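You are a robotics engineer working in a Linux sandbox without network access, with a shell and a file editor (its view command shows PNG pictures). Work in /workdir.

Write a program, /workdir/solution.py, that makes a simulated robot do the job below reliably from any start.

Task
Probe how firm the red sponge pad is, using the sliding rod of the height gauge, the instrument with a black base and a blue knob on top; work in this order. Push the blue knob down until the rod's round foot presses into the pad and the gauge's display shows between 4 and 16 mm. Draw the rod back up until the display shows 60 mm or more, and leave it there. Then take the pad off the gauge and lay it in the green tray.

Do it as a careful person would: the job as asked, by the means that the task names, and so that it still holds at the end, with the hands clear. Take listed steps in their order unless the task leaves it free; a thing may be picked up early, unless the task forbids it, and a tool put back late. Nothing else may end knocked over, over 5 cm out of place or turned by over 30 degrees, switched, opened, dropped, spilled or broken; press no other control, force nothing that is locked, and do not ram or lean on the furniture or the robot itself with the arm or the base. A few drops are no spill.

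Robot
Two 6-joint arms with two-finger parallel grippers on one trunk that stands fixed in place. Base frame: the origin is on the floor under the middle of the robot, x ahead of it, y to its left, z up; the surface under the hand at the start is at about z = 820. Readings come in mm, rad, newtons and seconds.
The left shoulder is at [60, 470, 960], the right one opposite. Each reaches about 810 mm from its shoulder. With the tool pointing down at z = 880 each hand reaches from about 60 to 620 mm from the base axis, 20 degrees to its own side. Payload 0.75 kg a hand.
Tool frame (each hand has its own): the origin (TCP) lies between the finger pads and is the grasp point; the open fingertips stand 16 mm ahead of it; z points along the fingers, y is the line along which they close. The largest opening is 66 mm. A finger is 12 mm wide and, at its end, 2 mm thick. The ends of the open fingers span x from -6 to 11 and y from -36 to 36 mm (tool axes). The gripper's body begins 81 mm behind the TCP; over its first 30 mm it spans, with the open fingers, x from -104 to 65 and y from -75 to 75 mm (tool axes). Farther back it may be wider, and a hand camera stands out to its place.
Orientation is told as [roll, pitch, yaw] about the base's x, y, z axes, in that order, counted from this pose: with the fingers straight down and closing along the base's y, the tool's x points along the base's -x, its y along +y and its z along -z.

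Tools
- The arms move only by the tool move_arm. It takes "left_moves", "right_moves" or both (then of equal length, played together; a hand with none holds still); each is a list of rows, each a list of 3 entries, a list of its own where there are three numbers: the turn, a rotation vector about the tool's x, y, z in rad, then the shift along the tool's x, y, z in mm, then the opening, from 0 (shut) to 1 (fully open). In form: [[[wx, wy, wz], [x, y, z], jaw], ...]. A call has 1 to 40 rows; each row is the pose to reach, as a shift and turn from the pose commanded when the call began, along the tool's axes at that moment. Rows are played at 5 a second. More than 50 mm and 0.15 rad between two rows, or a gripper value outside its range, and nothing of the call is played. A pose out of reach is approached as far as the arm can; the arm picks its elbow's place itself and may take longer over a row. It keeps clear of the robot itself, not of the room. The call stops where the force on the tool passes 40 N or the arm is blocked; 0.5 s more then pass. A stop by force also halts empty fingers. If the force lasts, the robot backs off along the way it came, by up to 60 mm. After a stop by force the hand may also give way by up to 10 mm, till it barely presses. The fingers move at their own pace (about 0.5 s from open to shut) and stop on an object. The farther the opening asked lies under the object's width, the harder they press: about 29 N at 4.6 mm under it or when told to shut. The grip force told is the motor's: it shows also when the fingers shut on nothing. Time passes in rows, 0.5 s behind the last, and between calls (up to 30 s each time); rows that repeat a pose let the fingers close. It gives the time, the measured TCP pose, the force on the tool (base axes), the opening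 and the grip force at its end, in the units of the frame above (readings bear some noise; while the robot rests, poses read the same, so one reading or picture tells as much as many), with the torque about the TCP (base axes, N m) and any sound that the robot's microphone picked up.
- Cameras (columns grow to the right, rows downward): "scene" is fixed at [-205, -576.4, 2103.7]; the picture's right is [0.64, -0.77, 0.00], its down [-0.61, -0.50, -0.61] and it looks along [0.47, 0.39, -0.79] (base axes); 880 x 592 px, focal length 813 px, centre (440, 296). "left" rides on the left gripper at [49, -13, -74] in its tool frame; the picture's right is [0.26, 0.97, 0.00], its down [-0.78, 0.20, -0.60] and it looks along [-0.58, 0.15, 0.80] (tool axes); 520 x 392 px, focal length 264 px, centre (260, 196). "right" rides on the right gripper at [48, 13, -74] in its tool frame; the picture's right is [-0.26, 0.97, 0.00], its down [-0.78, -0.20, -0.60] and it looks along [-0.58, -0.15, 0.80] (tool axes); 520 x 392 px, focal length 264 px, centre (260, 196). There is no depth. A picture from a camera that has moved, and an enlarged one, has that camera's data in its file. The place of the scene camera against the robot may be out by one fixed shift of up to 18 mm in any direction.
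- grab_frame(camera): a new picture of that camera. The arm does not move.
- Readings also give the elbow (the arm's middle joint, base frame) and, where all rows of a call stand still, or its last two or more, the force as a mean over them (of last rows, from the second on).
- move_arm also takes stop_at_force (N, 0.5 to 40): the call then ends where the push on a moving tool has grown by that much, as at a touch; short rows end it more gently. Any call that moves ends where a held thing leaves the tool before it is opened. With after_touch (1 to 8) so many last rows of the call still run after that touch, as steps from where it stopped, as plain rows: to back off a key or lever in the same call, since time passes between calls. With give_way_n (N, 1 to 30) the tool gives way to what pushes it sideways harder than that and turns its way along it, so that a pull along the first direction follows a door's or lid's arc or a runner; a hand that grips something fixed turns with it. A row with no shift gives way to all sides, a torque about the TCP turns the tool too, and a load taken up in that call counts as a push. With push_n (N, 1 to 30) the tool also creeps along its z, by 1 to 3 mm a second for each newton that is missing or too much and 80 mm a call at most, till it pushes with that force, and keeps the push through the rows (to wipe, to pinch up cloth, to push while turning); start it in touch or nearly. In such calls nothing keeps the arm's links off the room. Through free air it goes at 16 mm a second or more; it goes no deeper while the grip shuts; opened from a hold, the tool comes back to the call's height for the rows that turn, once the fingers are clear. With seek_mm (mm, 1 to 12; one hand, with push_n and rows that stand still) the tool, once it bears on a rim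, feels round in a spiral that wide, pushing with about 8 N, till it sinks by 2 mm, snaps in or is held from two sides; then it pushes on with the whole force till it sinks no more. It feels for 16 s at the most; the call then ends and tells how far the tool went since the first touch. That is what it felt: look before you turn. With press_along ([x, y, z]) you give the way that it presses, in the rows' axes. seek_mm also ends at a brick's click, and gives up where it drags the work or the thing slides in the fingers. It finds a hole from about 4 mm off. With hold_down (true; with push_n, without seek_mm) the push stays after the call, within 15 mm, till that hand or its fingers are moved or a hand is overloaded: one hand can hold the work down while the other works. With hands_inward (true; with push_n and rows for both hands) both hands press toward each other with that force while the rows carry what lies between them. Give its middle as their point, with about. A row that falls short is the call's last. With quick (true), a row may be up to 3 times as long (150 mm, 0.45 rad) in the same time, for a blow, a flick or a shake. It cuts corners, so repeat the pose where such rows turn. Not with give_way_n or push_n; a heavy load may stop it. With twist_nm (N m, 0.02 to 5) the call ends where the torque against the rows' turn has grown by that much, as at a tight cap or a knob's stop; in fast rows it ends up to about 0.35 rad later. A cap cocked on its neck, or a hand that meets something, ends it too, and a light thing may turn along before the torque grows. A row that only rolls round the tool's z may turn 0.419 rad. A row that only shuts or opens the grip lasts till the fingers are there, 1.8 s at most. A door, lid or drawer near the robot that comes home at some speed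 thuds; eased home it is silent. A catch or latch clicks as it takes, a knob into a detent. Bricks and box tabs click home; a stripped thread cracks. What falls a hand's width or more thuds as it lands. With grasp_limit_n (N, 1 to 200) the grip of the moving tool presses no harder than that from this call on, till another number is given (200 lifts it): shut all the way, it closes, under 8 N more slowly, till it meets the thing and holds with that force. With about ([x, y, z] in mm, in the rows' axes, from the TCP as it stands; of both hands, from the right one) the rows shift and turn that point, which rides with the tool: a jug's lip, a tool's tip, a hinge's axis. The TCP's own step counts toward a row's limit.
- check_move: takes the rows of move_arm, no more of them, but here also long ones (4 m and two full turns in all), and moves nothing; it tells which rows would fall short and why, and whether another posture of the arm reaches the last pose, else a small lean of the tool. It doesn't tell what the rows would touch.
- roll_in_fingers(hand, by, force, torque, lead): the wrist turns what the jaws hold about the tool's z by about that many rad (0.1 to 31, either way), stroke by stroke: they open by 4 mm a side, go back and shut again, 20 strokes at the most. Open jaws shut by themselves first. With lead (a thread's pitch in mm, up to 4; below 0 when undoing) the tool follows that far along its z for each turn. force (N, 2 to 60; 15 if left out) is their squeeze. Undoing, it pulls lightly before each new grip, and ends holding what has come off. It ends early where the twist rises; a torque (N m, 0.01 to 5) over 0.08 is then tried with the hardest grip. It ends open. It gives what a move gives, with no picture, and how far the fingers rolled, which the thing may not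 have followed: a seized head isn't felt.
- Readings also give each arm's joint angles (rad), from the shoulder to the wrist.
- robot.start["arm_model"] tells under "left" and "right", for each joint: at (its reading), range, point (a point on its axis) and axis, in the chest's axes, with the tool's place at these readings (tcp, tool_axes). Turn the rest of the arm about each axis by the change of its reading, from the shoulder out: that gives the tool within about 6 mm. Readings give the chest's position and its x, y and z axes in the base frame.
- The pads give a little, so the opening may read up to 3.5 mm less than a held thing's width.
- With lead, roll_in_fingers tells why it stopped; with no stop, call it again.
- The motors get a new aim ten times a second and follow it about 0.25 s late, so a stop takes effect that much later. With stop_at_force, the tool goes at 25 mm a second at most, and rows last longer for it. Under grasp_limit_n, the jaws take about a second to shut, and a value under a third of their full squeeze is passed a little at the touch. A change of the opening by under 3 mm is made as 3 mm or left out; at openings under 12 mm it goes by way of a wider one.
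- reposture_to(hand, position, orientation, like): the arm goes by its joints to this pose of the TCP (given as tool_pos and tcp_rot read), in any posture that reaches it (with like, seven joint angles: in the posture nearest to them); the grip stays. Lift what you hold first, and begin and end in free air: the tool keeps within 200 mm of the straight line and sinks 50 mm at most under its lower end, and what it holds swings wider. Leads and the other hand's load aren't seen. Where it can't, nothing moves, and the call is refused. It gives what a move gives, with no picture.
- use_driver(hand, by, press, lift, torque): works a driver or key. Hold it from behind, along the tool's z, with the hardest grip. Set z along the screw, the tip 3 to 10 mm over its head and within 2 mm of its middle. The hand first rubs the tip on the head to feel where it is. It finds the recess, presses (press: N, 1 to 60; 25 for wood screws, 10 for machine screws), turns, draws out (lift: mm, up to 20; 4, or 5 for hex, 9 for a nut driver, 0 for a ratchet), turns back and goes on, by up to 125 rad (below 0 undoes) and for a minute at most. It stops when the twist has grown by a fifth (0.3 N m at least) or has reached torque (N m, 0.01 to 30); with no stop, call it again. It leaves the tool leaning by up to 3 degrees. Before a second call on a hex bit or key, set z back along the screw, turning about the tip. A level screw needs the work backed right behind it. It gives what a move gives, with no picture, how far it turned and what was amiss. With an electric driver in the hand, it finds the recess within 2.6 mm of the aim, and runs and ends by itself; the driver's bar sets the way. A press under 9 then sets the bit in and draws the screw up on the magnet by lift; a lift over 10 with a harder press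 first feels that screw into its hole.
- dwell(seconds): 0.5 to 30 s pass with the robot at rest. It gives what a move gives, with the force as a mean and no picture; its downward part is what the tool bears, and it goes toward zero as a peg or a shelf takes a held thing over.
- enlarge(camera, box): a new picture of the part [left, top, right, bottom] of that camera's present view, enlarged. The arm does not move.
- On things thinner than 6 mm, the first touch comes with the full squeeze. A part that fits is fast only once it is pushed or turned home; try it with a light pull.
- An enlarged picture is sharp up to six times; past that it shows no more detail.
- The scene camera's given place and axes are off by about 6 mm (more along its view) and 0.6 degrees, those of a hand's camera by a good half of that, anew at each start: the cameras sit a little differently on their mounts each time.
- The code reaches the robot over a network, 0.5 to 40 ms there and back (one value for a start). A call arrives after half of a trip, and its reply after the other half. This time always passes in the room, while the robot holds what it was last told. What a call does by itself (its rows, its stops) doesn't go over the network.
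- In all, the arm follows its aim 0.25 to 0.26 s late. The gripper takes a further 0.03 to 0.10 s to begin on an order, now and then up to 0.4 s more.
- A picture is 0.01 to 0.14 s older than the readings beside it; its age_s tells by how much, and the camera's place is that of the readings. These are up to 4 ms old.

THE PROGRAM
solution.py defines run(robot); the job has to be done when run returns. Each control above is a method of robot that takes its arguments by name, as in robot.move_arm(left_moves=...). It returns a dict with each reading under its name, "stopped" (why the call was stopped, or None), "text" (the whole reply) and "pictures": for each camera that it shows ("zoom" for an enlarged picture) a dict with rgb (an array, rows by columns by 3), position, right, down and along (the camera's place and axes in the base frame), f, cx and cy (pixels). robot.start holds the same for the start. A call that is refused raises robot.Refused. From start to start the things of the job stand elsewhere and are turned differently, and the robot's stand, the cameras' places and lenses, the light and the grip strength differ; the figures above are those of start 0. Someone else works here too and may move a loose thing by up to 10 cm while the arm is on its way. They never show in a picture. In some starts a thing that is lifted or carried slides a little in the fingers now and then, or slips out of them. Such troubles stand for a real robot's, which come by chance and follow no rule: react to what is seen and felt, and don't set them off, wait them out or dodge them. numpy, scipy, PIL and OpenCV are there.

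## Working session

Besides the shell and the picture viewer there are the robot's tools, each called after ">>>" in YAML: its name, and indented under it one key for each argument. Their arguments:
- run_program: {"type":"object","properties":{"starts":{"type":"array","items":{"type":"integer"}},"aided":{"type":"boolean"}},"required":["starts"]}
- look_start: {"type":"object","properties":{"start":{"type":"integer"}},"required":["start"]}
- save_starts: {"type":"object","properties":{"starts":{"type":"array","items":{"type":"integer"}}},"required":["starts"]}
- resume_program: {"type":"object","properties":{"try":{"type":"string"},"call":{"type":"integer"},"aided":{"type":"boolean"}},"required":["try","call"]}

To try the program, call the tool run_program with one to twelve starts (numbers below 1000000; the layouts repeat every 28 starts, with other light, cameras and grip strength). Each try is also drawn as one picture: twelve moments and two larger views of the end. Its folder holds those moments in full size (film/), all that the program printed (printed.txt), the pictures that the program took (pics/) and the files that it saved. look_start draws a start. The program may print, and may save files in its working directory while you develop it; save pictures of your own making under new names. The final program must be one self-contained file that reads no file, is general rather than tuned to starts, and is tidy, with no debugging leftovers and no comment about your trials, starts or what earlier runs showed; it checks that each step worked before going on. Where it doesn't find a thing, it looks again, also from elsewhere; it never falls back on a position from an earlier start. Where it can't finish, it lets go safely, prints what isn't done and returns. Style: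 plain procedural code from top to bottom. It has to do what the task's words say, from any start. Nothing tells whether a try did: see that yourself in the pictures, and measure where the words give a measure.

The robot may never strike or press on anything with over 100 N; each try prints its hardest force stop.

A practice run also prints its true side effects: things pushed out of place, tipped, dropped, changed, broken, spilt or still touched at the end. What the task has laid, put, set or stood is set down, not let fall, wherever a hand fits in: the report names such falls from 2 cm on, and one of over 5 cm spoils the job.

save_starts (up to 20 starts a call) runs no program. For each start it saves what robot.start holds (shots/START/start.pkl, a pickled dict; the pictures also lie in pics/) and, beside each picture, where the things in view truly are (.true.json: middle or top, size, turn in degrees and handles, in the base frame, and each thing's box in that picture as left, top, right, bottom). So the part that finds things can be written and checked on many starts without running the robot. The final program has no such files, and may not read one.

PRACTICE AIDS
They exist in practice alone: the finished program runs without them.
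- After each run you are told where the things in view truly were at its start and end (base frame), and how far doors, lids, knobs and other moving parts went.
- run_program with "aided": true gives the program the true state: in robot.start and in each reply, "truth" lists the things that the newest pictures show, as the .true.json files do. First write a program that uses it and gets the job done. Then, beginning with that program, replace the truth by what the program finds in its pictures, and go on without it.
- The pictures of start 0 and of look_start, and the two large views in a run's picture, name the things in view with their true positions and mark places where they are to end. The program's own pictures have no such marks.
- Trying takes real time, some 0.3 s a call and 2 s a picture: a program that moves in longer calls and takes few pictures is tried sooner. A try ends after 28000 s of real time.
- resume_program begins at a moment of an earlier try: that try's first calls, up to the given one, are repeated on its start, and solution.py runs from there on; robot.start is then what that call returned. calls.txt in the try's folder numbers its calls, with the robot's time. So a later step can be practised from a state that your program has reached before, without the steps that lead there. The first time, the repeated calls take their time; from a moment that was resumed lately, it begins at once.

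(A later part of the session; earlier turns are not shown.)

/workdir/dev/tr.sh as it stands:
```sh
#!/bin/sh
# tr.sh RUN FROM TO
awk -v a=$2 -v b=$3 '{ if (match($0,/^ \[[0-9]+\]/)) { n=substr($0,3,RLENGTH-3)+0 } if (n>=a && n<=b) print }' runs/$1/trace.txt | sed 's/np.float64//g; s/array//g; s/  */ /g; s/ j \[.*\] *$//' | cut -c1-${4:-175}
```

>>> run_program:
  starts: [0,2,4,5,8,11,13,14,17,20,25,27]
  aided: true

```text
start 0: the program ran to its end; ended at 269 s after 239 calls; force stops 0; side effects: none; picture: runs/020_start0/film.png
truly, at the start (base frame, mm): gauge plunger middle [533.0, -260.0, 1026.0], slid to 1.3 (shut 0.0, open 70.0); scouring pad middle [513.0, -260.0, 868.0]; green tray top [386.0, -3.0, 823.0], turned 85.0 degrees; height gauge middle [560.0, -260.0, 960.0], turned -90.0 degrees
truly, at the end (base frame, mm): gauge plunger middle [533.0, -260.0, 1026.0], slid to 1.5 (shut 0.0, open 70.0); scouring pad middle [381.0, -19.0, 832.0]; green tray top [383.0, -9.0, 823.0], turned 85.0 degrees; height gauge middle [560.0, -260.0, 960.0], turned -90.0 degrees
truly, parts that move: gauge plunger slides from 0 (shut) to 70 (open) mm: 1.3 at the start, 1.3 to 1.5 on the way, 1.5 at the end; round table index button slides from 0 (shut) to 4 (open) mm: -0 at the start, -0 to -0 on the way, -0 at the end; upper bench drawer slides from 0 (shut) to 360 (open) mm: 0 at the start, 0 to 0 on the way, 0 at the end; round table power switch turns from 0 (shut) to 90 (open) degrees: 0 at the start, 0 to 0 on the way, 0 at the end; scale power button slides from 0 (shut) to 4 (open) mm: -0 at the start, -0 to -0 on the way, -0 at the end; scale tare button slides from 0 (shut) to 4 (open) mm: -0 at the start, -0 to -0 on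 the way, -0 at the end
DROP base  [27] TRUE [399.0, -334.0, 828.0] [827.0, 829.0, 829.0, 829.0] tray [376.  -1. 840.] 86
The pad lies in the tray.
OK 0 [64] TRUE [385.0, -5.0, 832.0] [831.0, 833.0, 833.0, 833.0] tray [373.  -5. 840.] 86
DROP base  [85] TRUE [443.0, -219.0, 849.0] [867.0, 868.0, 831.0, 831.0] tray [373.  -5. 840.] 86
The pad does not lie free and flat; pushing it clear.
swept [111] TRUE [431.0, -230.0, 828.0] [827.0, 829.0, 829.0, 829.0]
The pad lies in the tray.
OK 0 [149] TRUE [394.0, -12.0, 832.0] [833.0, 833.0, 833.0, 831.0] tray [375.  -4. 840.] 86
DROP base slow [175] TRUE [445.0, -295.0, 850.0] [869.0, 870.0, 830.0, 830.0] tray [375.  -4. 840.] 86
The pad does not lie free and flat; pushing it clear.
swept [203] TRUE [398.0, -266.0, 828.0] [829.0, 829.0, 829.0, 827.0]
The pad lies in the tray.
OK 0 [239] TRUE [381.0, -19.0, 832.0] [831.0, 833.0, 833.0, 833.0] tray [373.  -7. 840.] 86

start 2: the program ran to its end; ended at 388 s after 352 calls; force stops 0; side effects: none; picture: runs/020_start2/film.png
truly, at the start (base frame, mm): gauge plunger middle [533.0, -210.0, 1026.0], slid to 1.3 (shut 0.0, open 70.0); scouring pad middle [513.0, -210.0, 868.0]; green tray top [329.0, 198.0, 823.0], turned -88.0 degrees; green tray middle [329.0, 198.0, 840.0], turned -88.0 degrees
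truly, at the end (base frame, mm): gauge plunger middle [533.0, -210.0, 1026.0], slid to 1.5 (shut 0.0, open 70.0); scouring pad middle [326.0, 186.0, 832.0]; green tray top [326.0, 204.0, 823.0], turned -88.0 degrees; green tray middle [326.0, 204.0, 840.0], turned -88.0 degrees
truly, parts that move: gauge plunger slides from 0 (shut) to 70 (open) mm: 1.3 at the start, 1.3 to 1.5 on the way, 1.5 at the end; round table index button slides from 0 (shut) to 4 (open) mm: -0 at the start, -0 to -0 on the way, -0 at the end; upper bench drawer slides from 0 (shut) to 360 (open) mm: 0 at the start, 0 to 0 on the way, 0 at the end; round table power switch turns from 0 (shut) to 90 (open) degrees: 0 at the start, 0 to 0 on the way, 0 at the end; scale power button slides from 0 (shut) to 4 (open) mm: -0 at the start, -0 to -0 on the way, -0 at the end; small round table turns from 0 (shut) to 360 (open) degrees: -0 at the start, -0 to -0 on the way, -0 at the end
DROP base slow [28] TRUE [441.0, -170.0, 848.0] [866.0, 864.0, 831.0, 831.0] tray [333. 208. 840.] 92
The pad does not lie free and flat; pushing it clear.
swept [53] TRUE [431.0, -178.0, 828.0] [827.0, 829.0, 829.0, 829.0]
T: the left arm falls short [76]
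The pad lies in the tray.
OK 1 [119] TRUE [331.0, 177.0, 832.0] [833.0, 833.0, 833.0, 831.0] tray [333. 208. 840.] 92
DROP end  [141] TRUE [384.0, 36.0, 851.0] [859.0, 871.0, 841.0, 832.0] tray [333. 208. 840.] 92
The pad does not lie free and flat; pushing it clear.
swept [170] TRUE [381.0, 16.0, 828.0] [829.0, 829.0, 829.0, 827.0]
The pad lies in the tray.
OK 0 [237] TRUE [331.0, 187.0, 832.0] [833.0, 833.0, 833.0, 831.0] tray [335. 212. 840.] 92
DROP side slow [263] TRUE [399.0, 304.0, 868.0] [867.0, 869.0, 869.0, 869.0] tray [335. 212. 840.] 92
The pad does not lie free and flat; pushing it clear.
swept [288] TRUE [358.0, 270.0, 858.0] [839.0, 839.0, 852.0, 852.0]
The pad does not lie free and flat; pushing it clear.
swept [317] TRUE [323.0, 249.0, 832.0] [831.0, 831.0, 831.0, 833.0]
The pad lies in the tray.
OK 0 [352] TRUE [326.0, 186.0, 832.0] [831.0, 831.0, 833.0, 831.0] tray [330. 214. 840.] 92

start 4: the program ran to its end; ended at 210 s after 185 calls; force stops 0; side effects: scourer was dropped, not set down; scouring pad was let fall 9 cm into its place; picture: runs/020_start4/film.png
truly, at the start (base frame, mm): gauge plunger middle [533.0, -210.0, 1026.0], slid to 1.3 (shut 0.0, open 70.0); scouring pad middle [513.0, -210.0, 868.0]; green tray top [411.0, 120.0, 823.0], turned -94.0 degrees
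truly, at the end (base frame, mm): gauge plunger middle [533.0, -210.0, 1026.0], slid to 1.5 (shut 0.0, open 70.0); scouring pad middle [408.0, 100.0, 832.0]; green tray top [402.0, 130.0, 823.0], turned -96.0 degrees
truly, parts that move: gauge plunger slides from 0 (shut) to 70 (open) mm: 1.3 at the start, 1.3 to 1.5 on the way, 1.5 at the end; round table index button slides from 0 (shut) to 4 (open) mm: -0 at the start, -0 to -0 on the way, -0 at the end; round table power switch turns from 0 (shut) to 90 (open) degrees: 0 at the start, 0 to 0 on the way, 0 at the end; scale power button slides from 0 (shut) to 4 (open) mm: -0 at the start, -0 to -0 on the way, -0 at the end; small round table turns from 0 (shut) to 360 (open) degrees: -0 at the start, -0 to -0 on the way, -0 at the end
DROP side  [31] TRUE [455.0, 111.0, 832.0] [831.0, 833.0, 833.0, 833.0] tray [422. 115. 840.] 86
The pad lies in the tray.
OK 0 [65] TRUE [408.0, 104.0, 832.0] [833.0, 833.0, 833.0, 831.0] tray [420. 117. 840.] 86
DROP base slow [94] TRUE [400.0, -205.0, 828.0] [827.0, 827.0, 829.0, 827.0] tray [420. 117. 840.] 86
The pad lies in the tray.
OK 0 [128] TRUE [409.0, 104.0, 832.0] [831.0, 831.0, 833.0, 831.0] tray [414. 127. 840.] 85
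DROP base  [151] TRUE [405.0, -163.0, 828.0] [827.0, 829.0, 829.0, 829.0] tray [414. 127. 840.] 85
The pad lies in the tray.
OK 0 [185] TRUE [408.0, 100.0, 832.0] [833.0, 833.0, 833.0, 831.0] tray [413. 126. 840.] 85

start 5: the program ran to its end; ended at 309 s after 269 calls; force stops 0; side effects: none; picture: runs/020_start5/film.png
truly, at the start (base frame, mm): gauge plunger middle [533.0, -210.0, 1026.0], slid to 1.3 (shut 0.0, open 70.0); scouring pad middle [513.0, -210.0, 868.0]; green tray top [373.0, 121.0, 823.0], turned -23.0 degrees
truly, at the end (base frame, mm): gauge plunger middle [533.0, -210.0, 1026.0], slid to 1.5 (shut 0.0, open 70.0); scouring pad middle [427.0, 96.0, 832.0]; green tray top [385.0, 101.0, 823.0], turned -21.0 degrees
truly, parts that move: gauge plunger slides from 0 (shut) to 70 (open) mm: 1.3 at the start, 1.3 to 1.5 on the way, 1.5 at the end; round table index button slides from 0 (shut) to 4 (open) mm: -0 at the start, -0 to -0 on the way, -0 at the end; upper bench drawer slides from 0 (shut) to 360 (open) mm: 0 at the start, 0 to 0 on the way, 0 at the end; round table power switch turns from 0 (shut) to 90 (open) degrees: 0 at the start, 0 to 0 on the way, 0 at the end; small round table turns from 0 (shut) to 360 (open) degrees: -0 at the start, -0 to -0 on the way, -0 at the end; scale power button slides from 0 (shut) to 4 (open) mm: -0 at the start, -0 to -0 on the way, -0 at the end
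DROP base  [30] TRUE [433.0, -232.0, 846.0] [861.0, 859.0, 832.0, 832.0] tray [372. 111. 840.] 157
The pad does not lie free and flat; pushing it clear.
swept [56] TRUE [431.0, -232.0, 828.0] [827.0, 829.0, 829.0, 829.0]
The pad lies in the tray.
OK 0 [95] TRUE [314.0, 139.0, 832.0] [831.0, 833.0, 833.0, 833.0] tray [372. 111. 840.] 157
DROP side slow [120] TRUE [337.0, 44.0, 862.0] [872.0, 835.0, 857.0, 889.0] tray [372. 111. 840.] 157
The pad does not lie free and flat; pushing it clear.
swept [148] TRUE [356.0, 120.0, 832.0] [831.0, 833.0, 833.0, 833.0]
The pad lies in the tray.
OK 0 [183] TRUE [402.0, 97.0, 832.0] [831.0, 833.0, 833.0, 833.0] tray [373.  96. 840.] 159
DROP base  [204] TRUE [436.0, -162.0, 847.0] [862.0, 832.0, 832.0, 860.0] tray [373.  96. 840.] 159
The pad does not lie free and flat; pushing it clear.
swept [230] TRUE [431.0, -166.0, 828.0] [827.0, 829.0, 829.0, 829.0]
The pad lies in the tray.
OK 0 [269] TRUE [427.0, 96.0, 832.0] [831.0, 833.0, 833.0, 833.0] tray [384.  91. 840.] 159

start 8: the program ran to its end; ended at 336 s after 305 calls; force stops 0; side effects: none; picture: runs/020_start8/film.png
truly, at the start (base frame, mm): gauge plunger middle [583.0, -210.0, 1026.0], slid to 1.3 (shut 0.0, open 70.0); scouring pad middle [563.0, -210.0, 868.0]; green tray top [399.0, 48.0, 823.0], turned 139.0 degrees
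truly, at the end (base frame, mm): gauge plunger middle [583.0, -210.0, 1026.0], slid to 1.5 (shut 0.0, open 70.0); scouring pad middle [445.0, 32.0, 832.0]; green tray top [420.0, 48.0, 823.0], turned 139.0 degrees
truly, parts that move: gauge plunger slides from 0 (shut) to 70 (open) mm: 1.3 at the start, 1.3 to 1.5 on the way, 1.5 at the end; round table index button slides from 0 (shut) to 4 (open) mm: -0 at the start, -0 to -0 on the way, -0 at the end; round table power switch turns from 0 (shut) to 90 (open) degrees: 0 at the start, 0 to 0 on the way, 0 at the end; scale power button slides from 0 (shut) to 4 (open) mm: -0 at the start, -0 to -0 on the way, -0 at the end; small round table turns from 0 (shut) to 360 (open) degrees: -0 at the start, -0 to -0 on the way, -0 at the end
DROP side slow [33] TRUE [412.0, -63.0, 859.0] [836.0, 847.0, 883.0, 871.0] tray [416.  47. 840.] 139
The pad does not lie free and flat; pushing it clear.
swept [56] TRUE [437.0, 6.0, 832.0] [833.0, 833.0, 833.0, 831.0]
T: there is no place within reach for the pad [73]
The pad lies in the tray.
OK 1 [124] TRUE [444.0, 36.0, 832.0] [831.0, 833.0, 833.0, 833.0] tray [437.  50. 840.] 140
DROP side  [145] TRUE [432.0, -62.0, 860.0] [835.0, 844.0, 885.0, 876.0] tray [437.  50. 840.] 140
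The pad does not lie free and flat; pushing it clear.
swept [171] TRUE [455.0, 20.0, 832.0] [833.0, 833.0, 833.0, 831.0]
The pad lies in the tray.
OK 0 [212] TRUE [447.0, 39.0, 832.0] [831.0, 833.0, 833.0, 833.0] tray [441.  54. 840.] 140
DROP end slow [236] TRUE [455.0, -43.0, 850.0] [837.0, 838.0, 865.0, 862.0] tray [441.  54. 840.] 140
The pad does not lie free and flat; pushing it clear.
swept [262] TRUE [455.0, -33.0, 832.0] [833.0, 833.0, 833.0, 831.0]
The pad lies in the tray.
OK 0 [305] TRUE [445.0, 32.0, 832.0] [831.0, 833.0, 833.0, 833.0] tray [437.  47. 840.] 139

start 11: the program ran to its end; ended at 55 s after 50 calls; force stops 0; side effects: none; picture: runs/020_start11/film.png
truly, at the start (base frame, mm): gauge plunger middle [533.0, -210.0, 1026.0], slid to 1.3 (shut 0.0, open 70.0); scouring pad middle [513.0, -210.0, 868.0]; green tray top [379.0, 108.0, 823.0], turned 77.0 degrees
truly, at the end (base frame, mm): gauge plunger middle [533.0, -210.0, 1026.0], slid to 1.5 (shut 0.0, open 70.0); scouring pad middle [391.0, -226.0, 870.0]; green tray top [379.0, 108.0, 823.0], turned 77.0 degrees
truly, parts that move: gauge plunger slides from 0 (shut) to 70 (open) mm: 1.3 at the start, 1.3 to 1.5 on the way, 1.5 at the end; round table index button slides from 0 (shut) to 4 (open) mm: -0 at the start, -0 to -0 on the way, -0 at the end; upper bench drawer slides from 0 (shut) to 360 (open) mm: 0 at the start, 0 to 0 on the way, 0 at the end; round table power switch turns from 0 (shut) to 90 (open) degrees: 0 at the start, 0 to 0 on the way, 0 at the end
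DROP base  [26] TRUE [391.0, -226.0, 870.0] [894.0, 833.0, 908.0, 907.0] tray [398. 100. 840.] 77
T: the pad has moved [32]
T: the pad has moved [38]
T: the pad has moved [44]
T: the pad has moved [50]
FAIL TRUE [391.0, -226.0, 870.0] [894.0, 833.0, 908.0, 907.0]

start 13: the program ran to its end; ended at 277 s after 250 calls; force stops 0; side effects: none; picture: runs/020_start13/film.png
truly, at the start (base frame, mm): gauge plunger middle [533.0, -210.0, 1026.0], slid to 1.3 (shut 0.0, open 70.0); scouring pad middle [513.0, -210.0, 868.0]; green tray top [332.0, 153.0, 823.0], turned -7.0 degrees
truly, at the end (base frame, mm): gauge plunger middle [533.0, -210.0, 1026.0], slid to 1.5 (shut 0.0, open 70.0); scouring pad middle [343.0, 182.0, 832.0]; green tray top [328.0, 184.0, 823.0], turned -1.0 degrees; green tray middle [328.0, 184.0, 840.0], turned -1.0 degrees
truly, parts that move: gauge plunger slides from 0 (shut) to 70 (open) mm: 1.3 at the start, 1.3 to 1.5 on the way, 1.5 at the end; round table index button slides from 0 (shut) to 4 (open) mm: -0 at the start, -0 to -0 on the way, -0 at the end; round table power switch turns from 0 (shut) to 90 (open) degrees: 0 at the start, 0 to 0 on the way, 0 at the end; small round table turns from 0 (shut) to 360 (open) degrees: -0 at the start, -0 to -0 on the way, -0 at the end; scale power button slides from 0 (shut) to 4 (open) mm: -0 at the start, -0 to -0 on the way, -0 at the end
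DROP side  [25] TRUE [373.0, 84.0, 855.0] [856.0, 836.0, 853.0, 874.0] tray [327. 152. 840.] 173
The pad does not lie free and flat; pushing it clear.
swept [53] TRUE [364.0, 129.0, 832.0] [831.0, 833.0, 833.0, 833.0]
The pad lies in the tray.
OK 0 [86] TRUE [356.0, 159.0, 832.0] [833.0, 831.0, 833.0, 833.0] tray [330. 166. 840.] 174
DROP side  [108] TRUE [428.0, 64.0, 868.0] [867.0, 868.0, 868.0, 869.0] tray [330. 166. 840.] 174
The pad does not lie free and flat; pushing it clear.
swept [134] TRUE [380.0, 128.0, 832.0] [831.0, 833.0, 833.0, 833.0]
The pad lies in the tray.
OK 0 [168] TRUE [352.0, 156.0, 832.0] [833.0, 831.0, 833.0, 833.0] tray [319. 167. 840.] 174
DROP side  [191] TRUE [440.0, 284.0, 846.0] [832.0, 832.0, 860.0, 858.0] tray [319. 167. 840.] 174
The pad does not lie free and flat; pushing it clear.
swept [217] TRUE [436.0, 347.0, 828.0] [829.0, 827.0, 829.0, 829.0]
The pad lies in the tray.
OK 0 [250] TRUE [343.0, 182.0, 832.0] [833.0, 831.0, 833.0, 833.0] tray [323. 183. 840.] 179

start 14: the program ran to its end; ended at 336 s after 303 calls; force stops 0; side effects: none; picture: runs/020_start14/film.png
truly, at the start (base frame, mm): gauge plunger middle [533.0, -210.0, 1026.0], slid to 1.3 (shut 0.0, open 70.0); scouring pad middle [513.0, -210.0, 868.0]; green tray top [327.0, 26.0, 823.0], turned 103.0 degrees
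truly, at the end (base frame, mm): gauge plunger middle [533.0, -210.0, 1026.0], slid to 1.5 (shut 0.0, open 70.0); scouring pad middle [342.0, -35.0, 832.0]; green tray top [330.0, 5.0, 823.0], turned 102.0 degrees
truly, parts that move: gauge plunger slides from 0 (shut) to 70 (open) mm: 1.3 at the start, 1.3 to 1.5 on the way, 1.5 at the end; round table index button slides from 0 (shut) to 4 (open) mm: -0 at the start, -0 to -0 on the way, -0 at the end; round table power switch turns from 0 (shut) to 90 (open) degrees: 0 at the start, 0 to 0 on the way, 0 at the end; small round table turns from 0 (shut) to 360 (open) degrees: -0 at the start, -0 to -0 on the way, -0 at the end; upper bench drawer slides from 0 (shut) to 360 (open) mm: 0 at the start, 0 to 0 on the way, 0 at the end; scale power button slides from 0 (shut) to 4 (open) mm: -0 at the start, -0 to -0 on the way, -0 at the end
DROP side  [25] TRUE [368.0, 130.0, 868.0] [863.0, 863.0, 868.0, 871.0] tray [321.  29. 840.] 103
The pad does not lie free and flat; pushing it clear.
swept [52] TRUE [323.0, 76.0, 832.0] [831.0, 833.0, 833.0, 833.0]
The pad lies in the tray.
OK 0 [91] TRUE [335.0, -4.0, 832.0] [831.0, 833.0, 833.0, 833.0] tray [326.  29. 840.] 101
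DROP end  [114] TRUE [344.0, -130.0, 855.0] [865.0, 878.0, 844.0, 832.0] tray [326.  29. 840.] 100
The pad does not lie free and flat; pushing it clear.
swept [142] TRUE [337.0, -200.0, 828.0] [829.0, 829.0, 829.0, 827.0]
The pad lies in the tray.
OK 0 [182] TRUE [356.0, -14.0, 832.0] [833.0, 833.0, 833.0, 831.0] tray [340.  -7. 840.] 103
DROP base  [203] TRUE [445.0, -181.0, 855.0] [879.0, 877.0, 832.0, 833.0] tray [340.  -7. 840.] 103
The pad does not lie free and flat; pushing it clear.
swept [230] TRUE [413.0, -194.0, 828.0] [829.0, 829.0, 829.0, 827.0]
T: the pad is not in the fingers [262]
The pad lies in the tray.
OK 1 [303] TRUE [342.0, -35.0, 832.0] [833.0, 833.0, 833.0, 831.0] tray [324.   8. 840.] 101

start 17: the program ran to its end; ended at 409 s after 357 calls; force stops 0; side effects: none; picture: runs/020_start17/film.png
truly, at the start (base frame, mm): gauge plunger middle [583.0, -260.0, 1026.0], slid to 1.3 (shut 0.0, open 70.0); scouring pad middle [563.0, -260.0, 868.0]; green tray top [430.0, 78.0, 823.0], turned -132.0 degrees
truly, at the end (base frame, mm): gauge plunger middle [588.0, -253.0, 1024.0], slid to 3.2 (shut 0.0, open 70.0); scouring pad middle [391.0, 61.0, 832.0]; green tray top [412.0, 79.0, 823.0], turned -134.0 degrees
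truly, parts that move: gauge plunger slides from 0 (shut) to 70 (open) mm: 1.3 at the start, 1.3 to 3.2 on the way, 3.2 at the end; round table index button slides from 0 (shut) to 4 (open) mm: -0 at the start, -0 to -0 on the way, -0 at the end; round table power switch turns from 0 (shut) to 90 (open) degrees: 0 at the start, 0 to 0 on the way, 0 at the end; small round table turns from 0 (shut) to 360 (open) degrees: -0 at the start, -0 to -0 on the way, -0 at the end
DROP side slow [33] TRUE [447.0, -74.0, 857.0] [831.0, 863.0, 883.0, 850.0] tray [453.  84. 840.] 47
The pad does not lie free and flat; pushing it clear.
swept [62] TRUE [513.0, -120.0, 828.0] [829.0, 829.0, 829.0, 827.0]
The pad lies in the tray.
OK 0 [102] TRUE [418.0, 64.0, 832.0] [833.0, 833.0, 833.0, 831.0] tray [453.  84. 840.] 47
DROP side  [123] TRUE [452.0, 5.0, 860.0] [884.0, 852.0, 836.0, 869.0] tray [453.  84. 840.] 47
The pad does not lie free and flat; pushing it clear.
swept [152] TRUE [420.0, 29.0, 832.0] [831.0, 833.0, 833.0, 833.0]
T: the pad is not in the fingers [177]
The pad lies in the tray.
OK 1 [216] TRUE [403.0, 47.0, 832.0] [833.0, 833.0, 833.0, 831.0] tray [441.  79. 840.] 47
DROP side  [238] TRUE [431.0, -64.0, 856.0] [856.0, 881.0, 855.0, 831.0] tray [441.  79. 840.] 47
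The pad does not lie free and flat; pushing it clear.
swept [267] TRUE [459.0, -63.0, 828.0] [829.0, 829.0, 829.0, 827.0]
T: the pad is not in the fingers [285]
The pad does not lie free and flat; pushing it clear.
swept [317] TRUE [496.0, -100.0, 828.0] [827.0, 827.0, 829.0, 827.0]
The pad lies in the tray.
OK 1 [357] TRUE [391.0, 61.0, 832.0] [831.0, 831.0, 833.0, 831.0] tray [435.  86. 840.] 46

start 20: the program ran to its end; ended at 287 s after 255 calls; force stops 0; side effects: none; picture: runs/020_start20/film.png
truly, at the start (base frame, mm): gauge plunger middle [533.0, -210.0, 1026.0], slid to 1.3 (shut 0.0, open 70.0); scouring pad middle [513.0, -210.0, 868.0]; green tray top [313.0, 63.0, 823.0], turned 80.0 degrees
truly, at the end (base frame, mm): gauge plunger middle [533.0, -210.0, 1026.0], slid to 1.7 (shut 0.0, open 70.0); scouring pad middle [323.0, 76.0, 832.0]; green tray top [319.0, 54.0, 823.0], turned 80.0 degrees
truly, parts that move: gauge plunger slides from 0 (shut) to 70 (open) mm: 1.3 at the start, 1.3 to 1.7 on the way, 1.7 at the end; round table index button slides from 0 (shut) to 4 (open) mm: -0 at the start, -0 to -0 on the way, -0 at the end; upper bench drawer slides from 0 (shut) to 360 (open) mm: 0 at the start, 0 to 0 on the way, 0 at the end; round table power switch turns from 0 (shut) to 90 (open) degrees: 0 at the start, 0 to 0 on the way, 0 at the end
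DROP base  [27] TRUE [415.0, -232.0, 828.0] [827.0, 829.0, 829.0, 829.0] tray [300.  58. 840.] 80
The pad lies in the tray.
OK 0 [70] TRUE [318.0, 88.0, 832.0] [831.0, 833.0, 833.0, 833.0] tray [300.  57. 840.] 80
DROP base  [92] TRUE [447.0, -179.0, 857.0] [883.0, 865.0, 831.0, 849.0] tray [300.  57. 840.] 80
The pad does not lie free and flat; pushing it clear.
swept [120] TRUE [414.0, -185.0, 828.0] [829.0, 829.0, 829.0, 827.0]
T: the pad is not in the fingers [152]
The pad lies in the tray.
OK 1 [198] TRUE [327.0, 84.0, 832.0] [831.0, 831.0, 831.0, 833.0] tray [307.  51. 840.] 80
DROP base  [219] TRUE [403.0, -204.0, 828.0] [829.0, 829.0, 829.0, 827.0] tray [307.  51. 840.] 80
The pad lies in the tray.
OK 0 [255] TRUE [323.0, 76.0, 832.0] [831.0, 833.0, 833.0, 833.0] tray [306.  49. 840.] 80

start 25: the program ran to its end; ended at 221 s after 200 calls; force stops 0; side effects: none; picture: runs/020_start25/film.png
truly, at the start (base frame, mm): gauge plunger middle [533.0, -260.0, 1026.0], slid to 1.3 (shut 0.0, open 70.0); scouring pad middle [513.0, -260.0, 868.0]; green tray top [390.0, 129.0, 823.0], turned 63.0 degrees; height gauge middle [560.0, -260.0, 960.0], turned -90.0 degrees
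truly, at the end (base frame, mm): gauge plunger middle [533.0, -260.0, 1026.0], slid to 1.6 (shut 0.0, open 70.0); scouring pad middle [375.0, 105.0, 832.0]; green tray top [396.0, 114.0, 823.0], turned 64.0 degrees; height gauge middle [560.0, -260.0, 960.0], turned -90.0 degrees
truly, parts that move: gauge plunger slides from 0 (shut) to 70 (open) mm: 1.3 at the start, 1.3 to 1.6 on the way, 1.6 at the end; round table index button slides from 0 (shut) to 4 (open) mm: -0 at the start, -0 to -0 on the way, -0 at the end; upper bench drawer slides from 0 (shut) to 360 (open) mm: 0 at the start, 0 to 0 on the way, 0 at the end; round table power switch turns from 0 (shut) to 90 (open) degrees: 0 at the start, 0 to 0 on the way, 0 at the end; small round table turns from 0 (shut) to 360 (open) degrees: -0 at the start, -0 to -0 on the way, -0 at the end
DROP base  [28] TRUE [395.0, -240.0, 828.0] [827.0, 827.0, 827.0, 829.0] tray [396. 130. 840.] 63
The pad lies in the tray.
OK 0 [66] TRUE [364.0, 110.0, 832.0] [831.0, 831.0, 831.0, 833.0] tray [396. 129. 840.] 63
DROP base  [87] TRUE [471.0, -222.0, 868.0] [867.0, 867.0, 867.0, 869.0] tray [396. 129. 840.] 63
The pad lies in the tray.
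OK 0 [130] TRUE [365.0, 116.0, 832.0] [831.0, 831.0, 831.0, 833.0] tray [398. 126. 840.] 64
DROP base  [156] TRUE [395.0, -264.0, 828.0] [827.0, 829.0, 829.0, 829.0] tray [398. 126. 840.] 64
The pad lies in the tray.
OK 0 [200] TRUE [375.0, 105.0, 832.0] [831.0, 833.0, 833.0, 833.0] tray [403. 115. 840.] 65

start 27: the program ran to its end; ended at 297 s after 276 calls; force stops 0; side effects: none; picture: runs/020_start27/film.png
truly, at the start (base frame, mm): gauge plunger middle [583.0, -210.0, 1026.0], slid to 1.3 (shut 0.0, open 70.0); scouring pad middle [563.0, -210.0, 868.0]; green tray top [398.0, 62.0, 823.0], turned 113.0 degrees
truly, at the end (base frame, mm): gauge plunger middle [583.0, -210.0, 1026.0], slid to 1.5 (shut 0.0, open 70.0); scouring pad middle [411.0, 16.0, 832.0]; green tray top [392.0, 44.0, 823.0], turned 118.0 degrees
truly, parts that move: gauge plunger slides from 0 (shut) to 70 (open) mm: 1.3 at the start, 1.3 to 1.5 on the way, 1.5 at the end; round table index button slides from 0 (shut) to 4 (open) mm: -0 at the start, -0 to -0 on the way, -0 at the end; round table power switch turns from 0 (shut) to 90 (open) degrees: 0 at the start, 0 to 0 on the way, 0 at the end; upper bench drawer slides from 0 (shut) to 360 (open) mm: 0 at the start, 0 to 0 on the way, 0 at the end
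DROP base  [25] TRUE [473.0, -187.0, 847.0] [864.0, 849.0, 832.0, 844.0] tray [403.  60. 840.] 113
The pad does not lie free and flat; pushing it clear.
swept [52] TRUE [470.0, -190.0, 828.0] [827.0, 829.0, 829.0, 829.0]
The pad lies in the tray.
OK 0 [95] TRUE [403.0, 75.0, 832.0] [831.0, 833.0, 833.0, 833.0] tray [401.  56. 840.] 112
DROP end slow [120] TRUE [371.0, -132.0, 847.0] [862.0, 863.0, 832.0, 832.0] tray [401.  56. 840.] 112
The pad does not lie free and flat; pushing it clear.
swept [149] TRUE [385.0, -168.0, 828.0] [829.0, 827.0, 827.0, 827.0]
The pad lies in the tray.
OK 0 [184] TRUE [402.0, 2.0, 832.0] [831.0, 831.0, 831.0, 833.0] tray [394.  24. 840.] 118
DROP base  [205] TRUE [491.0, -211.0, 854.0] [878.0, 838.0, 831.0, 869.0] tray [394.  24. 840.] 118
The pad does not lie free and flat; pushing it clear.
swept [232] TRUE [462.0, -212.0, 828.0] [827.0, 827.0, 827.0, 829.0]
The pad lies in the tray.
OK 0 [276] TRUE [411.0, 16.0, 832.0] [831.0, 831.0, 831.0, 833.0] tray [397.  41. 840.] 118
```

```bash
cd /workdir && dev/tr.sh 020_start4 22 66 200; echo ....; dev/tr.sh 020_start4 150 186 200
```

```text
 [22] t=23.8 r to [ 375.8 -231.4 972. ] err [-4.5 -0.9 -4. ] [-0.4 0.5 0.3] F [1.0, 1.7, -8.4] w 31.6 1.9
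 [22] hold right offset [-19.8 22.8 -1.8] TRUE [513.0, -210.0, 868.0] [867.0, 869.0, 869.0, 869.0]
 [23] t=27.1 r to [452.6 91.3 935.3] err [ 1.9 -2.9 12.9] [ 0.2 -1. 0. ] F [-11.0, -17.3, -0.6] w 31.6 2.4
 [24] t=28.0 r to [452.6 91.3 935.3] err [ 0.9 1. -0.2] [-0.4 -0.2 -0.1] F [-8.5, -13.6, 1.8] w 31.6 1.9
 [24] hold right offset [-19.8 22.8 -1.8] TRUE [513.0, -210.0, 868.0] [867.0, 869.0, 869.0, 869.0]
 [25] t=29.5 r to [453.5 92.3 935.1] err [0.3 0.7 0.8] [ 0.4 -0.1 -0. ] F [-4.0, -7.5, 4.0] w 65.6 0.0
 [26] t=30.5 r to [453.8 93. 963.9] err [ -0.2 0.4 -19.8] [-1.2 0.8 -0.1] F [-3.9, -6.6, -5.6] w 65.6 0.0
 [27] t=31.6 r to [453.8 93. 963.9] err [ -1.9 1.8 -10.5] [-1. 1. 0.5] F [8.3, 10.4, -4.4] w 65.6 0.0
 [28] t=32.3 r to [453.8 93. 963.9] err [-0.2 1.7 4.6] [ 0.6 -0.3 0.2] F [15.1, 22.5, -0.3] w 65.6 0.1
 [29] t=33.4 r to [ 409.4 31.9 1032.5] err [1.7 0.4 5.1] [ 0.7 -0.5 -0.1] F [11.0, 14.9, -0.7] w 65.6 0.0
 [30] t=36.8 r to [ 300.5 -470.6 1158.6] err [-9.7 -6.5 2.9] [ 2. -1. -0.2] F [-8.4, 1.4, -10.7] w 65.6 0.0
DROP side [31] TRUE [455.0, 111.0, 832.0] [831.0, 833.0, 833.0, 833.0] tray [422. 115. 840.] 86
 [32] gauge (([ 548.7, -213.4, 820. ]), (0.5))
 [32] find green (([421.9, 115.3, 840. ]), (86.2)) 1.0
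 [32] find red (([462. , 106.5, 848. ]), (104.5)) 1.0
 [32] find red (([466.3, 106. , 831. ]), (104.5)) 1.0
 pinch ('left', (([29. , 13. , -4.5]), (-135.0), 65))
 [33] t=39.6 l to [361.4 181. 962.9] err [0.2 2.9 2.9] [ 0.5 -0.2 0.2] F [-1.5, 2.3, 4.4] w 66.0 0.2
 [34] t=40.5 l to [389.8 164.2 912.9] err [-4. 0.7 -3.6] [ 0.5 0.5 -0.2] F [-9.4, 9.2, 1.6] w 66.0 0.1
 [35] pad [456.4 110.9 829.9] [-9.9 4.9 -1.1] [ 1.2 0.3 105.4] 0.92 TRUE [455.0, 111.0, 832.0] [831.0, 833.0, 833.0, 833.0]
 [36] t=41.7 l to [401.8 155.1 884. ] err [ 0.5 -1.8 0.3] [ 0.1 -0.4 -0.2] F [-9.9, 9.7, 2.8] w 66.0 0.2
 [37] pad [456. 111.4 831.9] [-0.4 0.5 2. ] [ 0.9 0.4 105.6] 0.92 TRUE [455.0, 111.0, 832.0] [831.0, 833.0, 833.0, 833.0]
 [38] t=42.7 l to [413.4 148.6 865.9] err [0.8 0.6 0.3] [-0.4 -0. 0.1] F [-10.3, 8.5, 2.2] w 66.0 0.0
 [39] pad [456.6 111.3 831.8] [ 0.6 -0.1 -0.1] [ 0.6 0.6 105.5] 0.89 TRUE [455.0, 111.0, 832.0] [831.0, 833.0, 833.0, 833.0]
 [40] t=43.7 l to [422.7 143.7 851.6] err [-0.9 -0.1 0.1] [-0.1 0.6 0.2] F [-10.9, 8.9, 2.8] w 66.0 0.0
 [41] t=44.6 l to [434.9 136.8 848.6] err [ 0.6 -1.5 -0.2] [-0.1 -0.4 -0.2] F [-11.3, 10.5, 2.8] w 66.0 0.1
 touch None
 [42] t=46.3 l to [438.7 132.7 842.8] err [0. 0. 0.] [0. 0. 0.] F [-8.3, 7.2, 11.6] w 66.0 0.1
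 [43] t=47.7 l to [438.7 132.7 842.8] err [ 0.5 -0.5 0.2] [-0.1 -0.1 -0.3] F [3.3, -3.7, 1.7] w 50.3 0.8 j [-11. 27. 23.] stopped in row 1 (left hand): the held thing left the tool; the commanded pose
 [44] t=49.9 l to [439.2 132.2 843. ] err [-0.1 0. 0. ] [0. 0. 0.] F [3.7, -3.0, 1.4] w 32.0 2.6
 [44] hold left offset [0. 0. 0.] TRUE [455.0, 111.0, 832.0] [831.0, 833.0, 833.0, 833.0]
 [45] t=51.7 l to [433.5 138.1 977.7] err [ -1.2 1.6 -16.2] [1. 1.3 0.2] F [0.6, 0.7, -9.7] w 32.0 2.8
 [46] t=52.4 l to [433.5 138.1 977.7] err [-0.1 0.4 -0.6] [0.2 0.1 0.1] F [0.8, -0.6, -9.1] w 32.0 2.5
 [46] hold left offset [-9.7 5.3 0.8] TRUE [455.0, 111.0, 832.0] [831.0, 833.0, 833.0, 833.0]
 [47] find green (([424.6, 112.9, 840. ]), (85.9)) 0.52
 spot [423.3 95. 831. ] yaw 81 dip 65 room [49.6] gap 22 strain 0.4
 [48] t=53.9 l to [403.3 134.1 977.7] err [ 1.4 -2.9 6.7] [-0.4 -0.8 -0.2] F [12.7, -12.8, 1.3] w 32.0 1.7
 [48] hold left offset [-9.7 5.3 0.8] TRUE [457.0, 113.0, 966.0] [969.0, 972.0, 971.0, 964.0]
 [49] find green (([424.5, 113. , 840. ]), (85.9)) 0.46
 [50] sag 45 TRUE [415.0, 98.0, 974.0] [978.0, 980.0, 967.0, 970.0]
 [51] t=55.5 l to [412.3 121.5 893.1] err [ 2.1 -0.8 19. ] [-1.5 -1.2 -0. ] F [2.2, -1.7, 6.2] w 32.0 2.7
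 [52] t=56.6 l to [403.3 134.1 871.7] err [-1.2 -1.5 -0. ] [-0.2 0.1 -0.2] F [1.8, -2.5, 6.7] w 32.0 2.0
 [52] hold left offset [-9.7 5.3 0.8] TRUE [415.0, 98.0, 974.0] [978.0, 980.0, 967.0, 970.0]
 [53] t=57.4 l to [403.3 134.1 853.7] err [-0.1 -0. 0.3] [ 0.1 -0.3 0. ] F [2.9, -1.5, 7.2] w 32.0 2.9
 [53] hold left offset [-9.7 5.3 0.8] TRUE [415.0, 98.0, 974.0] [978.0, 980.0, 967.0, 970.0]
 touch None
 [55] t=60.8 l to [404.5 133.5 843.1] err [0. 0. 0.] [0. 0. 0.] F [-1.0, 0.9, 8.3] w 32.0 2.5
 [56] t=61.5 l to [404.5 133.5 849.1] err [-0.3 0.1 -6. ] [0. 0.2 0.3] F [-1.1, 1.0, 1.3] w 32.0 1.5
 [57] t=62.2 l to [404.2 133.6 849.1] err [-2.7 1.9 -6.1] [ 0.6 0.8 -0.4] F [0.1, -0.1, -3.5] w 32.0 2.2
 [58] t=63.0 l to [401.5 135.5 849. ] err [-1.4 1.7 -6.1] [ 0.6 0.5 -0.1] F [-0.5, 0.9, -6.7] w 32.0 1.8
 [59] t=63.7 l to [400.1 137.2 848.9] err [-2.7 2. -5.2] [ 0.6 0.7 -0.3] F [-0.5, -0.9, -10.7] w 32.0 2.2
 [60] t=64.4 l to [397.4 139.2 849.7] err [ 0.4 -0.1 -0.6] [ 0.1 0.1 -0. ] F [-1.5, 1.4, -9.9] w 32.0 2.4
 [61] t=65.9 l to [397.8 139.1 849.1] err [-0.4 -0.3 1.2] [0.1 0.2 0. ] F [-1.5, 0.4, -9.4] w 66.0 0.1
 [62] t=66.8 l to [397.4 138.8 878.3] err [-0.3 -0.3 -2. ] [ 0.1 0.1 -0.2] F [-1.3, -0.1, -10.3] w 66.0 0.0
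 [63] t=67.9 l to [375.6 170. 968.7] err [ 1.2 -0.7 3.8] [-0.4 -1. 0.2] F [4.8, -5.5, -4.7] w 66.0 0.0
 [64] t=70.5 l to [ 300.5 469.7 1158.2] err [-4.3 2.3 1.3] [-1.7 -0.3 0. ] F [-3.4, -0.8, -9.3] w 66.0 0.0
 [65] gauge (([ 548.7, -213.4, 820. ]), (0.5))
 [65] find green (([419.8, 116.7, 840. ]), (86.1)) 1.0
 [65] find red (([414.7, 99.8, 848. ]), (72.4)) 1.0
 [65] find red (([418.3, 99.1, 831. ]), (72.4)) 1.0
The pad lies in the tray.
OK 0 [65] TRUE [408.0, 104.0, 832.0] [833.0, 833.0, 833.0, 831.0] tray [420. 117. 840.] 86
 [66] gauge (([ 547.5, -214.6, 820. ]), (0.5))
 [66] find green (([419.8, 116.7, 840. ]), (86.0)) 1.0
 [66] find red (([414.7, 99.8, 848. ]), (72.3)) 1.0
 [66] find red (([418.3, 99.1, 831. ]), (72.3)) 1.0
 pinch ('right', (([-29. , 13. , -4.5]), (-45.0), 65))
....
 [150] t=174.5 r to [ 300.5 -470.6 1158.6] err [-1.2 -2.5 1.1] [ 1.7 -0.4 0.4] F [2.4, 0.1, -7.0] w 66.0 0.0
DROP base [151] TRUE [405.0, -163.0, 828.0] [827.0, 829.0, 829.0, 829.0] tray [414. 127. 840.] 85
 [152] gauge (([ 548.7, -213.4, 820. ]), (0.5))
 [152] find green (([412.8, 125.6, 840. ]), (84.6)) 1.0
 [152] find red (([ 413.6, -166. , 848. ]), (108.8)) 1.0
 [152] find red (([ 417.8, -171.2, 828. ]), (108.6)) 1.0
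 pinch ('left', (([29. , 13. , -4.5]), (-135.0), 40))
 [153] t=178.7 l to [287.3 -91.9 955.5] err [ 1.6 6.2 -6.8] [1.2 0.2 0.6] F [-2.7, 17.6, 0.6] w 66.0 0.1
 [154] t=179.6 l to [ 316.9 -106.6 905.5] err [-2.3 -2.5 0.9] [ 0.2 -0.3 -0.1] F [-4.1, 19.3, 2.5] w 66.0 0.2
 [155] pad [ 404.1 -163.8 822.9] [ 0.8 -1.7 -3.8] [ 1.1 0.6 109. ] 1.0 TRUE [405.0, -163.0, 828.0] [827.0, 829.0, 829.0, 829.0]
 [156] t=180.8 l to [ 340.8 -120.1 873.7] err [ 0.2 -0.7 0.9] [-0.1 -0.1 -0.3] F [-6.8, 20.2, 3.2] w 66.0 0.1
 [157] pad [ 403.2 -163.5 824.5] [-0.9 0.3 1.6] [ 1.3 0.6 109. ] 0.99 TRUE [405.0, -163.0, 828.0] [827.0, 829.0, 829.0, 829.0]
 [158] t=181.8 l to [ 352.5 -126. 855.4] err [ 0.3 -0.6 0.2] [-0. -0.1 -0.2] F [-7.3, 22.2, 4.5] w 66.0 0.1
 [159] pad [ 403.2 -162.7 825. ] [0.1 0.8 0.5] [ 1.6 0.5 109. ] 0.87 TRUE [405.0, -163.0, 828.0] [827.0, 829.0, 829.0, 829.0]
 [160] t=182.9 l to [ 361.6 -129.6 842. ] err [-0.5 -1.3 -0.5] [-0.2 0.1 0. ] F [-8.3, 21.6, 4.2] w 66.0 0.1
 [161] t=183.8 l to [ 374.2 -135.7 839. ] err [ 0.5 -0.8 -0.5] [-0.4 0.2 -0.2] F [-8.3, 25.4, 4.7] w 66.0 0.1
 touch None
 [162] t=185.5 l to [ 375.5 -137.3 835.2] err [0. 0. 0.] [0. 0. 0.] F [-8.8, 17.3, 9.0] w 66.0 0.0
 [163] t=187.2 l to [ 375.5 -137.3 835.2] err [ 1.4 -0.1 -0.2] [ 0. -0.1 0.2] F [-8.7, 26.7, 7.5] w 47.6 2.2
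 [164] t=189.2 l to [ 376.9 -137.4 835. ] err [0.6 0.2 0. ] [ 0.1 -0. 0. ] F [-5.2, 11.2, 8.0] w 32.6 3.7
 [164] hold left offset [-14.5 9.1 -1.3] TRUE [405.0, -163.0, 828.0] [827.0, 829.0, 829.0, 829.0]
 [165] t=191.1 l to [ 372.4 -134.8 970.8] err [ -0.4 3. -39.1] [2.5 1.2 0.3] F [2.5, -9.4, -6.5] w 32.0 1.5
 [166] t=192.0 l to [ 372.4 -134.8 970.8] err [ 0.3 -0.6 -0.7] [0.2 0.2 0.1] F [0.9, 0.2, -8.3] w 32.0 1.6
 [166] hold left offset [-14.6 8.5 -3. ] TRUE [405.0, -163.0, 828.0] [827.0, 829.0, 829.0, 829.0]
 [167] find green (([412.8, 125.6, 840. ]), (84.6)) 1.0
 spot [424.9 94.3 831. ] yaw 81 dip 60 room [35.6] gap 20 strain 0.5
 [168] t=195.2 l to [396.2 142. 970.8] err [ 0.8 -2.7 10.7] [-2.1 -0.2 -0.2] F [11.3, -11.1, -3.5] w 32.0 1.7
 [169] t=196.0 l to [396.2 142. 970.8] err [0.3 1.3 6.1] [-0.8 -0.3 -0.4] F [8.8, -3.8, 0.0] w 32.0 1.8
 [169] hold left offset [-14.6 8.5 -3. ] TRUE [404.0, -163.0, 945.0] [924.0, 958.0, 960.0, 939.0]
 [170] find green (([412.6, 124.9, 840. ]), (84.7)) 0.48
 [171] sag 25 TRUE [407.0, 102.0, 949.0] [962.0, 964.0, 943.0, 928.0]
 [172] t=197.6 l to [408.3 125.1 888.8] err [-0.9 4. 4.5] [-0.1 -0.6 0.5] F [-11.1, 10.8, -1.2] w 32.0 2.0
 [173] t=198.5 l to [399.2 137.8 867.5] err [ 1.2 -5.4 4.3] [-0.4 -0.3 -0.4] F [1.1, -2.3, 6.9] w 32.0 2.0
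 [173] hold left offset [-14.6 8.5 -3. ] TRUE [407.0, 102.0, 949.0] [962.0, 964.0, 943.0, 928.0]
 [174] t=199.3 l to [399.2 137.8 849.5] err [-0.4 -0.4 1.6] [ 0.1 0.2 -0.1] F [1.9, -3.4, 7.5] w 32.0 1.3
 [174] hold left offset [-14.6 8.5 -3. ] TRUE [407.0, 102.0, 949.0] [962.0, 964.0, 943.0, 928.0]
 touch None
 [175] t=201.0 l to [399. 137.6 847. ] err [0. 0. 0.] [0. 0. 0.] F [1.6, -2.1, 8.1] w 32.0 1.8
 [176] t=201.7 l to [399. 137.6 853. ] err [-0.6 0.9 -6.9] [ 0.3 0.2 -0. ] F [-0.3, -0.5, 0.5] w 32.0 2.2
 [177] t=202.4 l to [398.4 138.5 852.1] err [-2.4 2.4 -7.6] [0.7 0.8 0. ] F [0.3, -1.2, -4.9] w 32.0 1.7
 [178] t=203.1 l to [396. 140.9 850.5] err [-1.8 1.5 -5.7] [0.6 0.6 0. ] F [-1.4, -1.1, -8.7] w 32.0 2.0
 [179] t=203.9 l to [394.2 142.4 850.8] err [-0.5 0.6 -1.8] [ 0.1 0.1 -0.1] F [-2.2, 0.0, -10.0] w 32.0 1.8
 [180] t=204.6 l to [393.7 143. 855. ] err [-0.4 0.2 -1.2] [ 0.1 0.1 -0. ] F [0.0, 0.2, -10.0] w 32.0 1.4
 [181] t=206.1 l to [393.3 143.2 853.8] err [ 0.7 -0.2 1.7] [-0.2 -0.1 0.1] F [3.7, -4.7, -6.3] w 66.0 0.1
 [182] t=207.0 l to [394. 143. 883.5] err [-1.2 0.6 -2.2] [ 0.1 -0.1 0.1] F [-1.3, -0.1, -10.1] w 66.0 0.1
 [183] t=208.1 l to [366.7 181.7 970. ] err [ 2.6 -3.7 6.9] [-0.9 -0.8 -0.1] F [11.6, -9.7, -1.3] w 66.0 0.0
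 [184] t=210.4 l to [ 300.5 469.7 1158.2] err [-5.3 1.8 4.2] [-0.8 -1. 0.1] F [-9.2, -0.5, -11.6] w 66.0 0.1
 [185] gauge (([ 547.5, -214.6, 820. ]), (0.5))
 [185] find green (([412.8, 125.6, 840. ]), (84.6)) 1.0
 [185] find red (([414.9, 95.6, 848. ]), (78.0)) 1.0
 [185] find red (([418.5, 94.9, 831. ]), (78.0)) 1.0
The pad lies in the tray.
OK 0 [185] TRUE [408.0, 100.0, 832.0] [833.0, 833.0, 833.0, 831.0] tray [413. 126. 840.] 85
```

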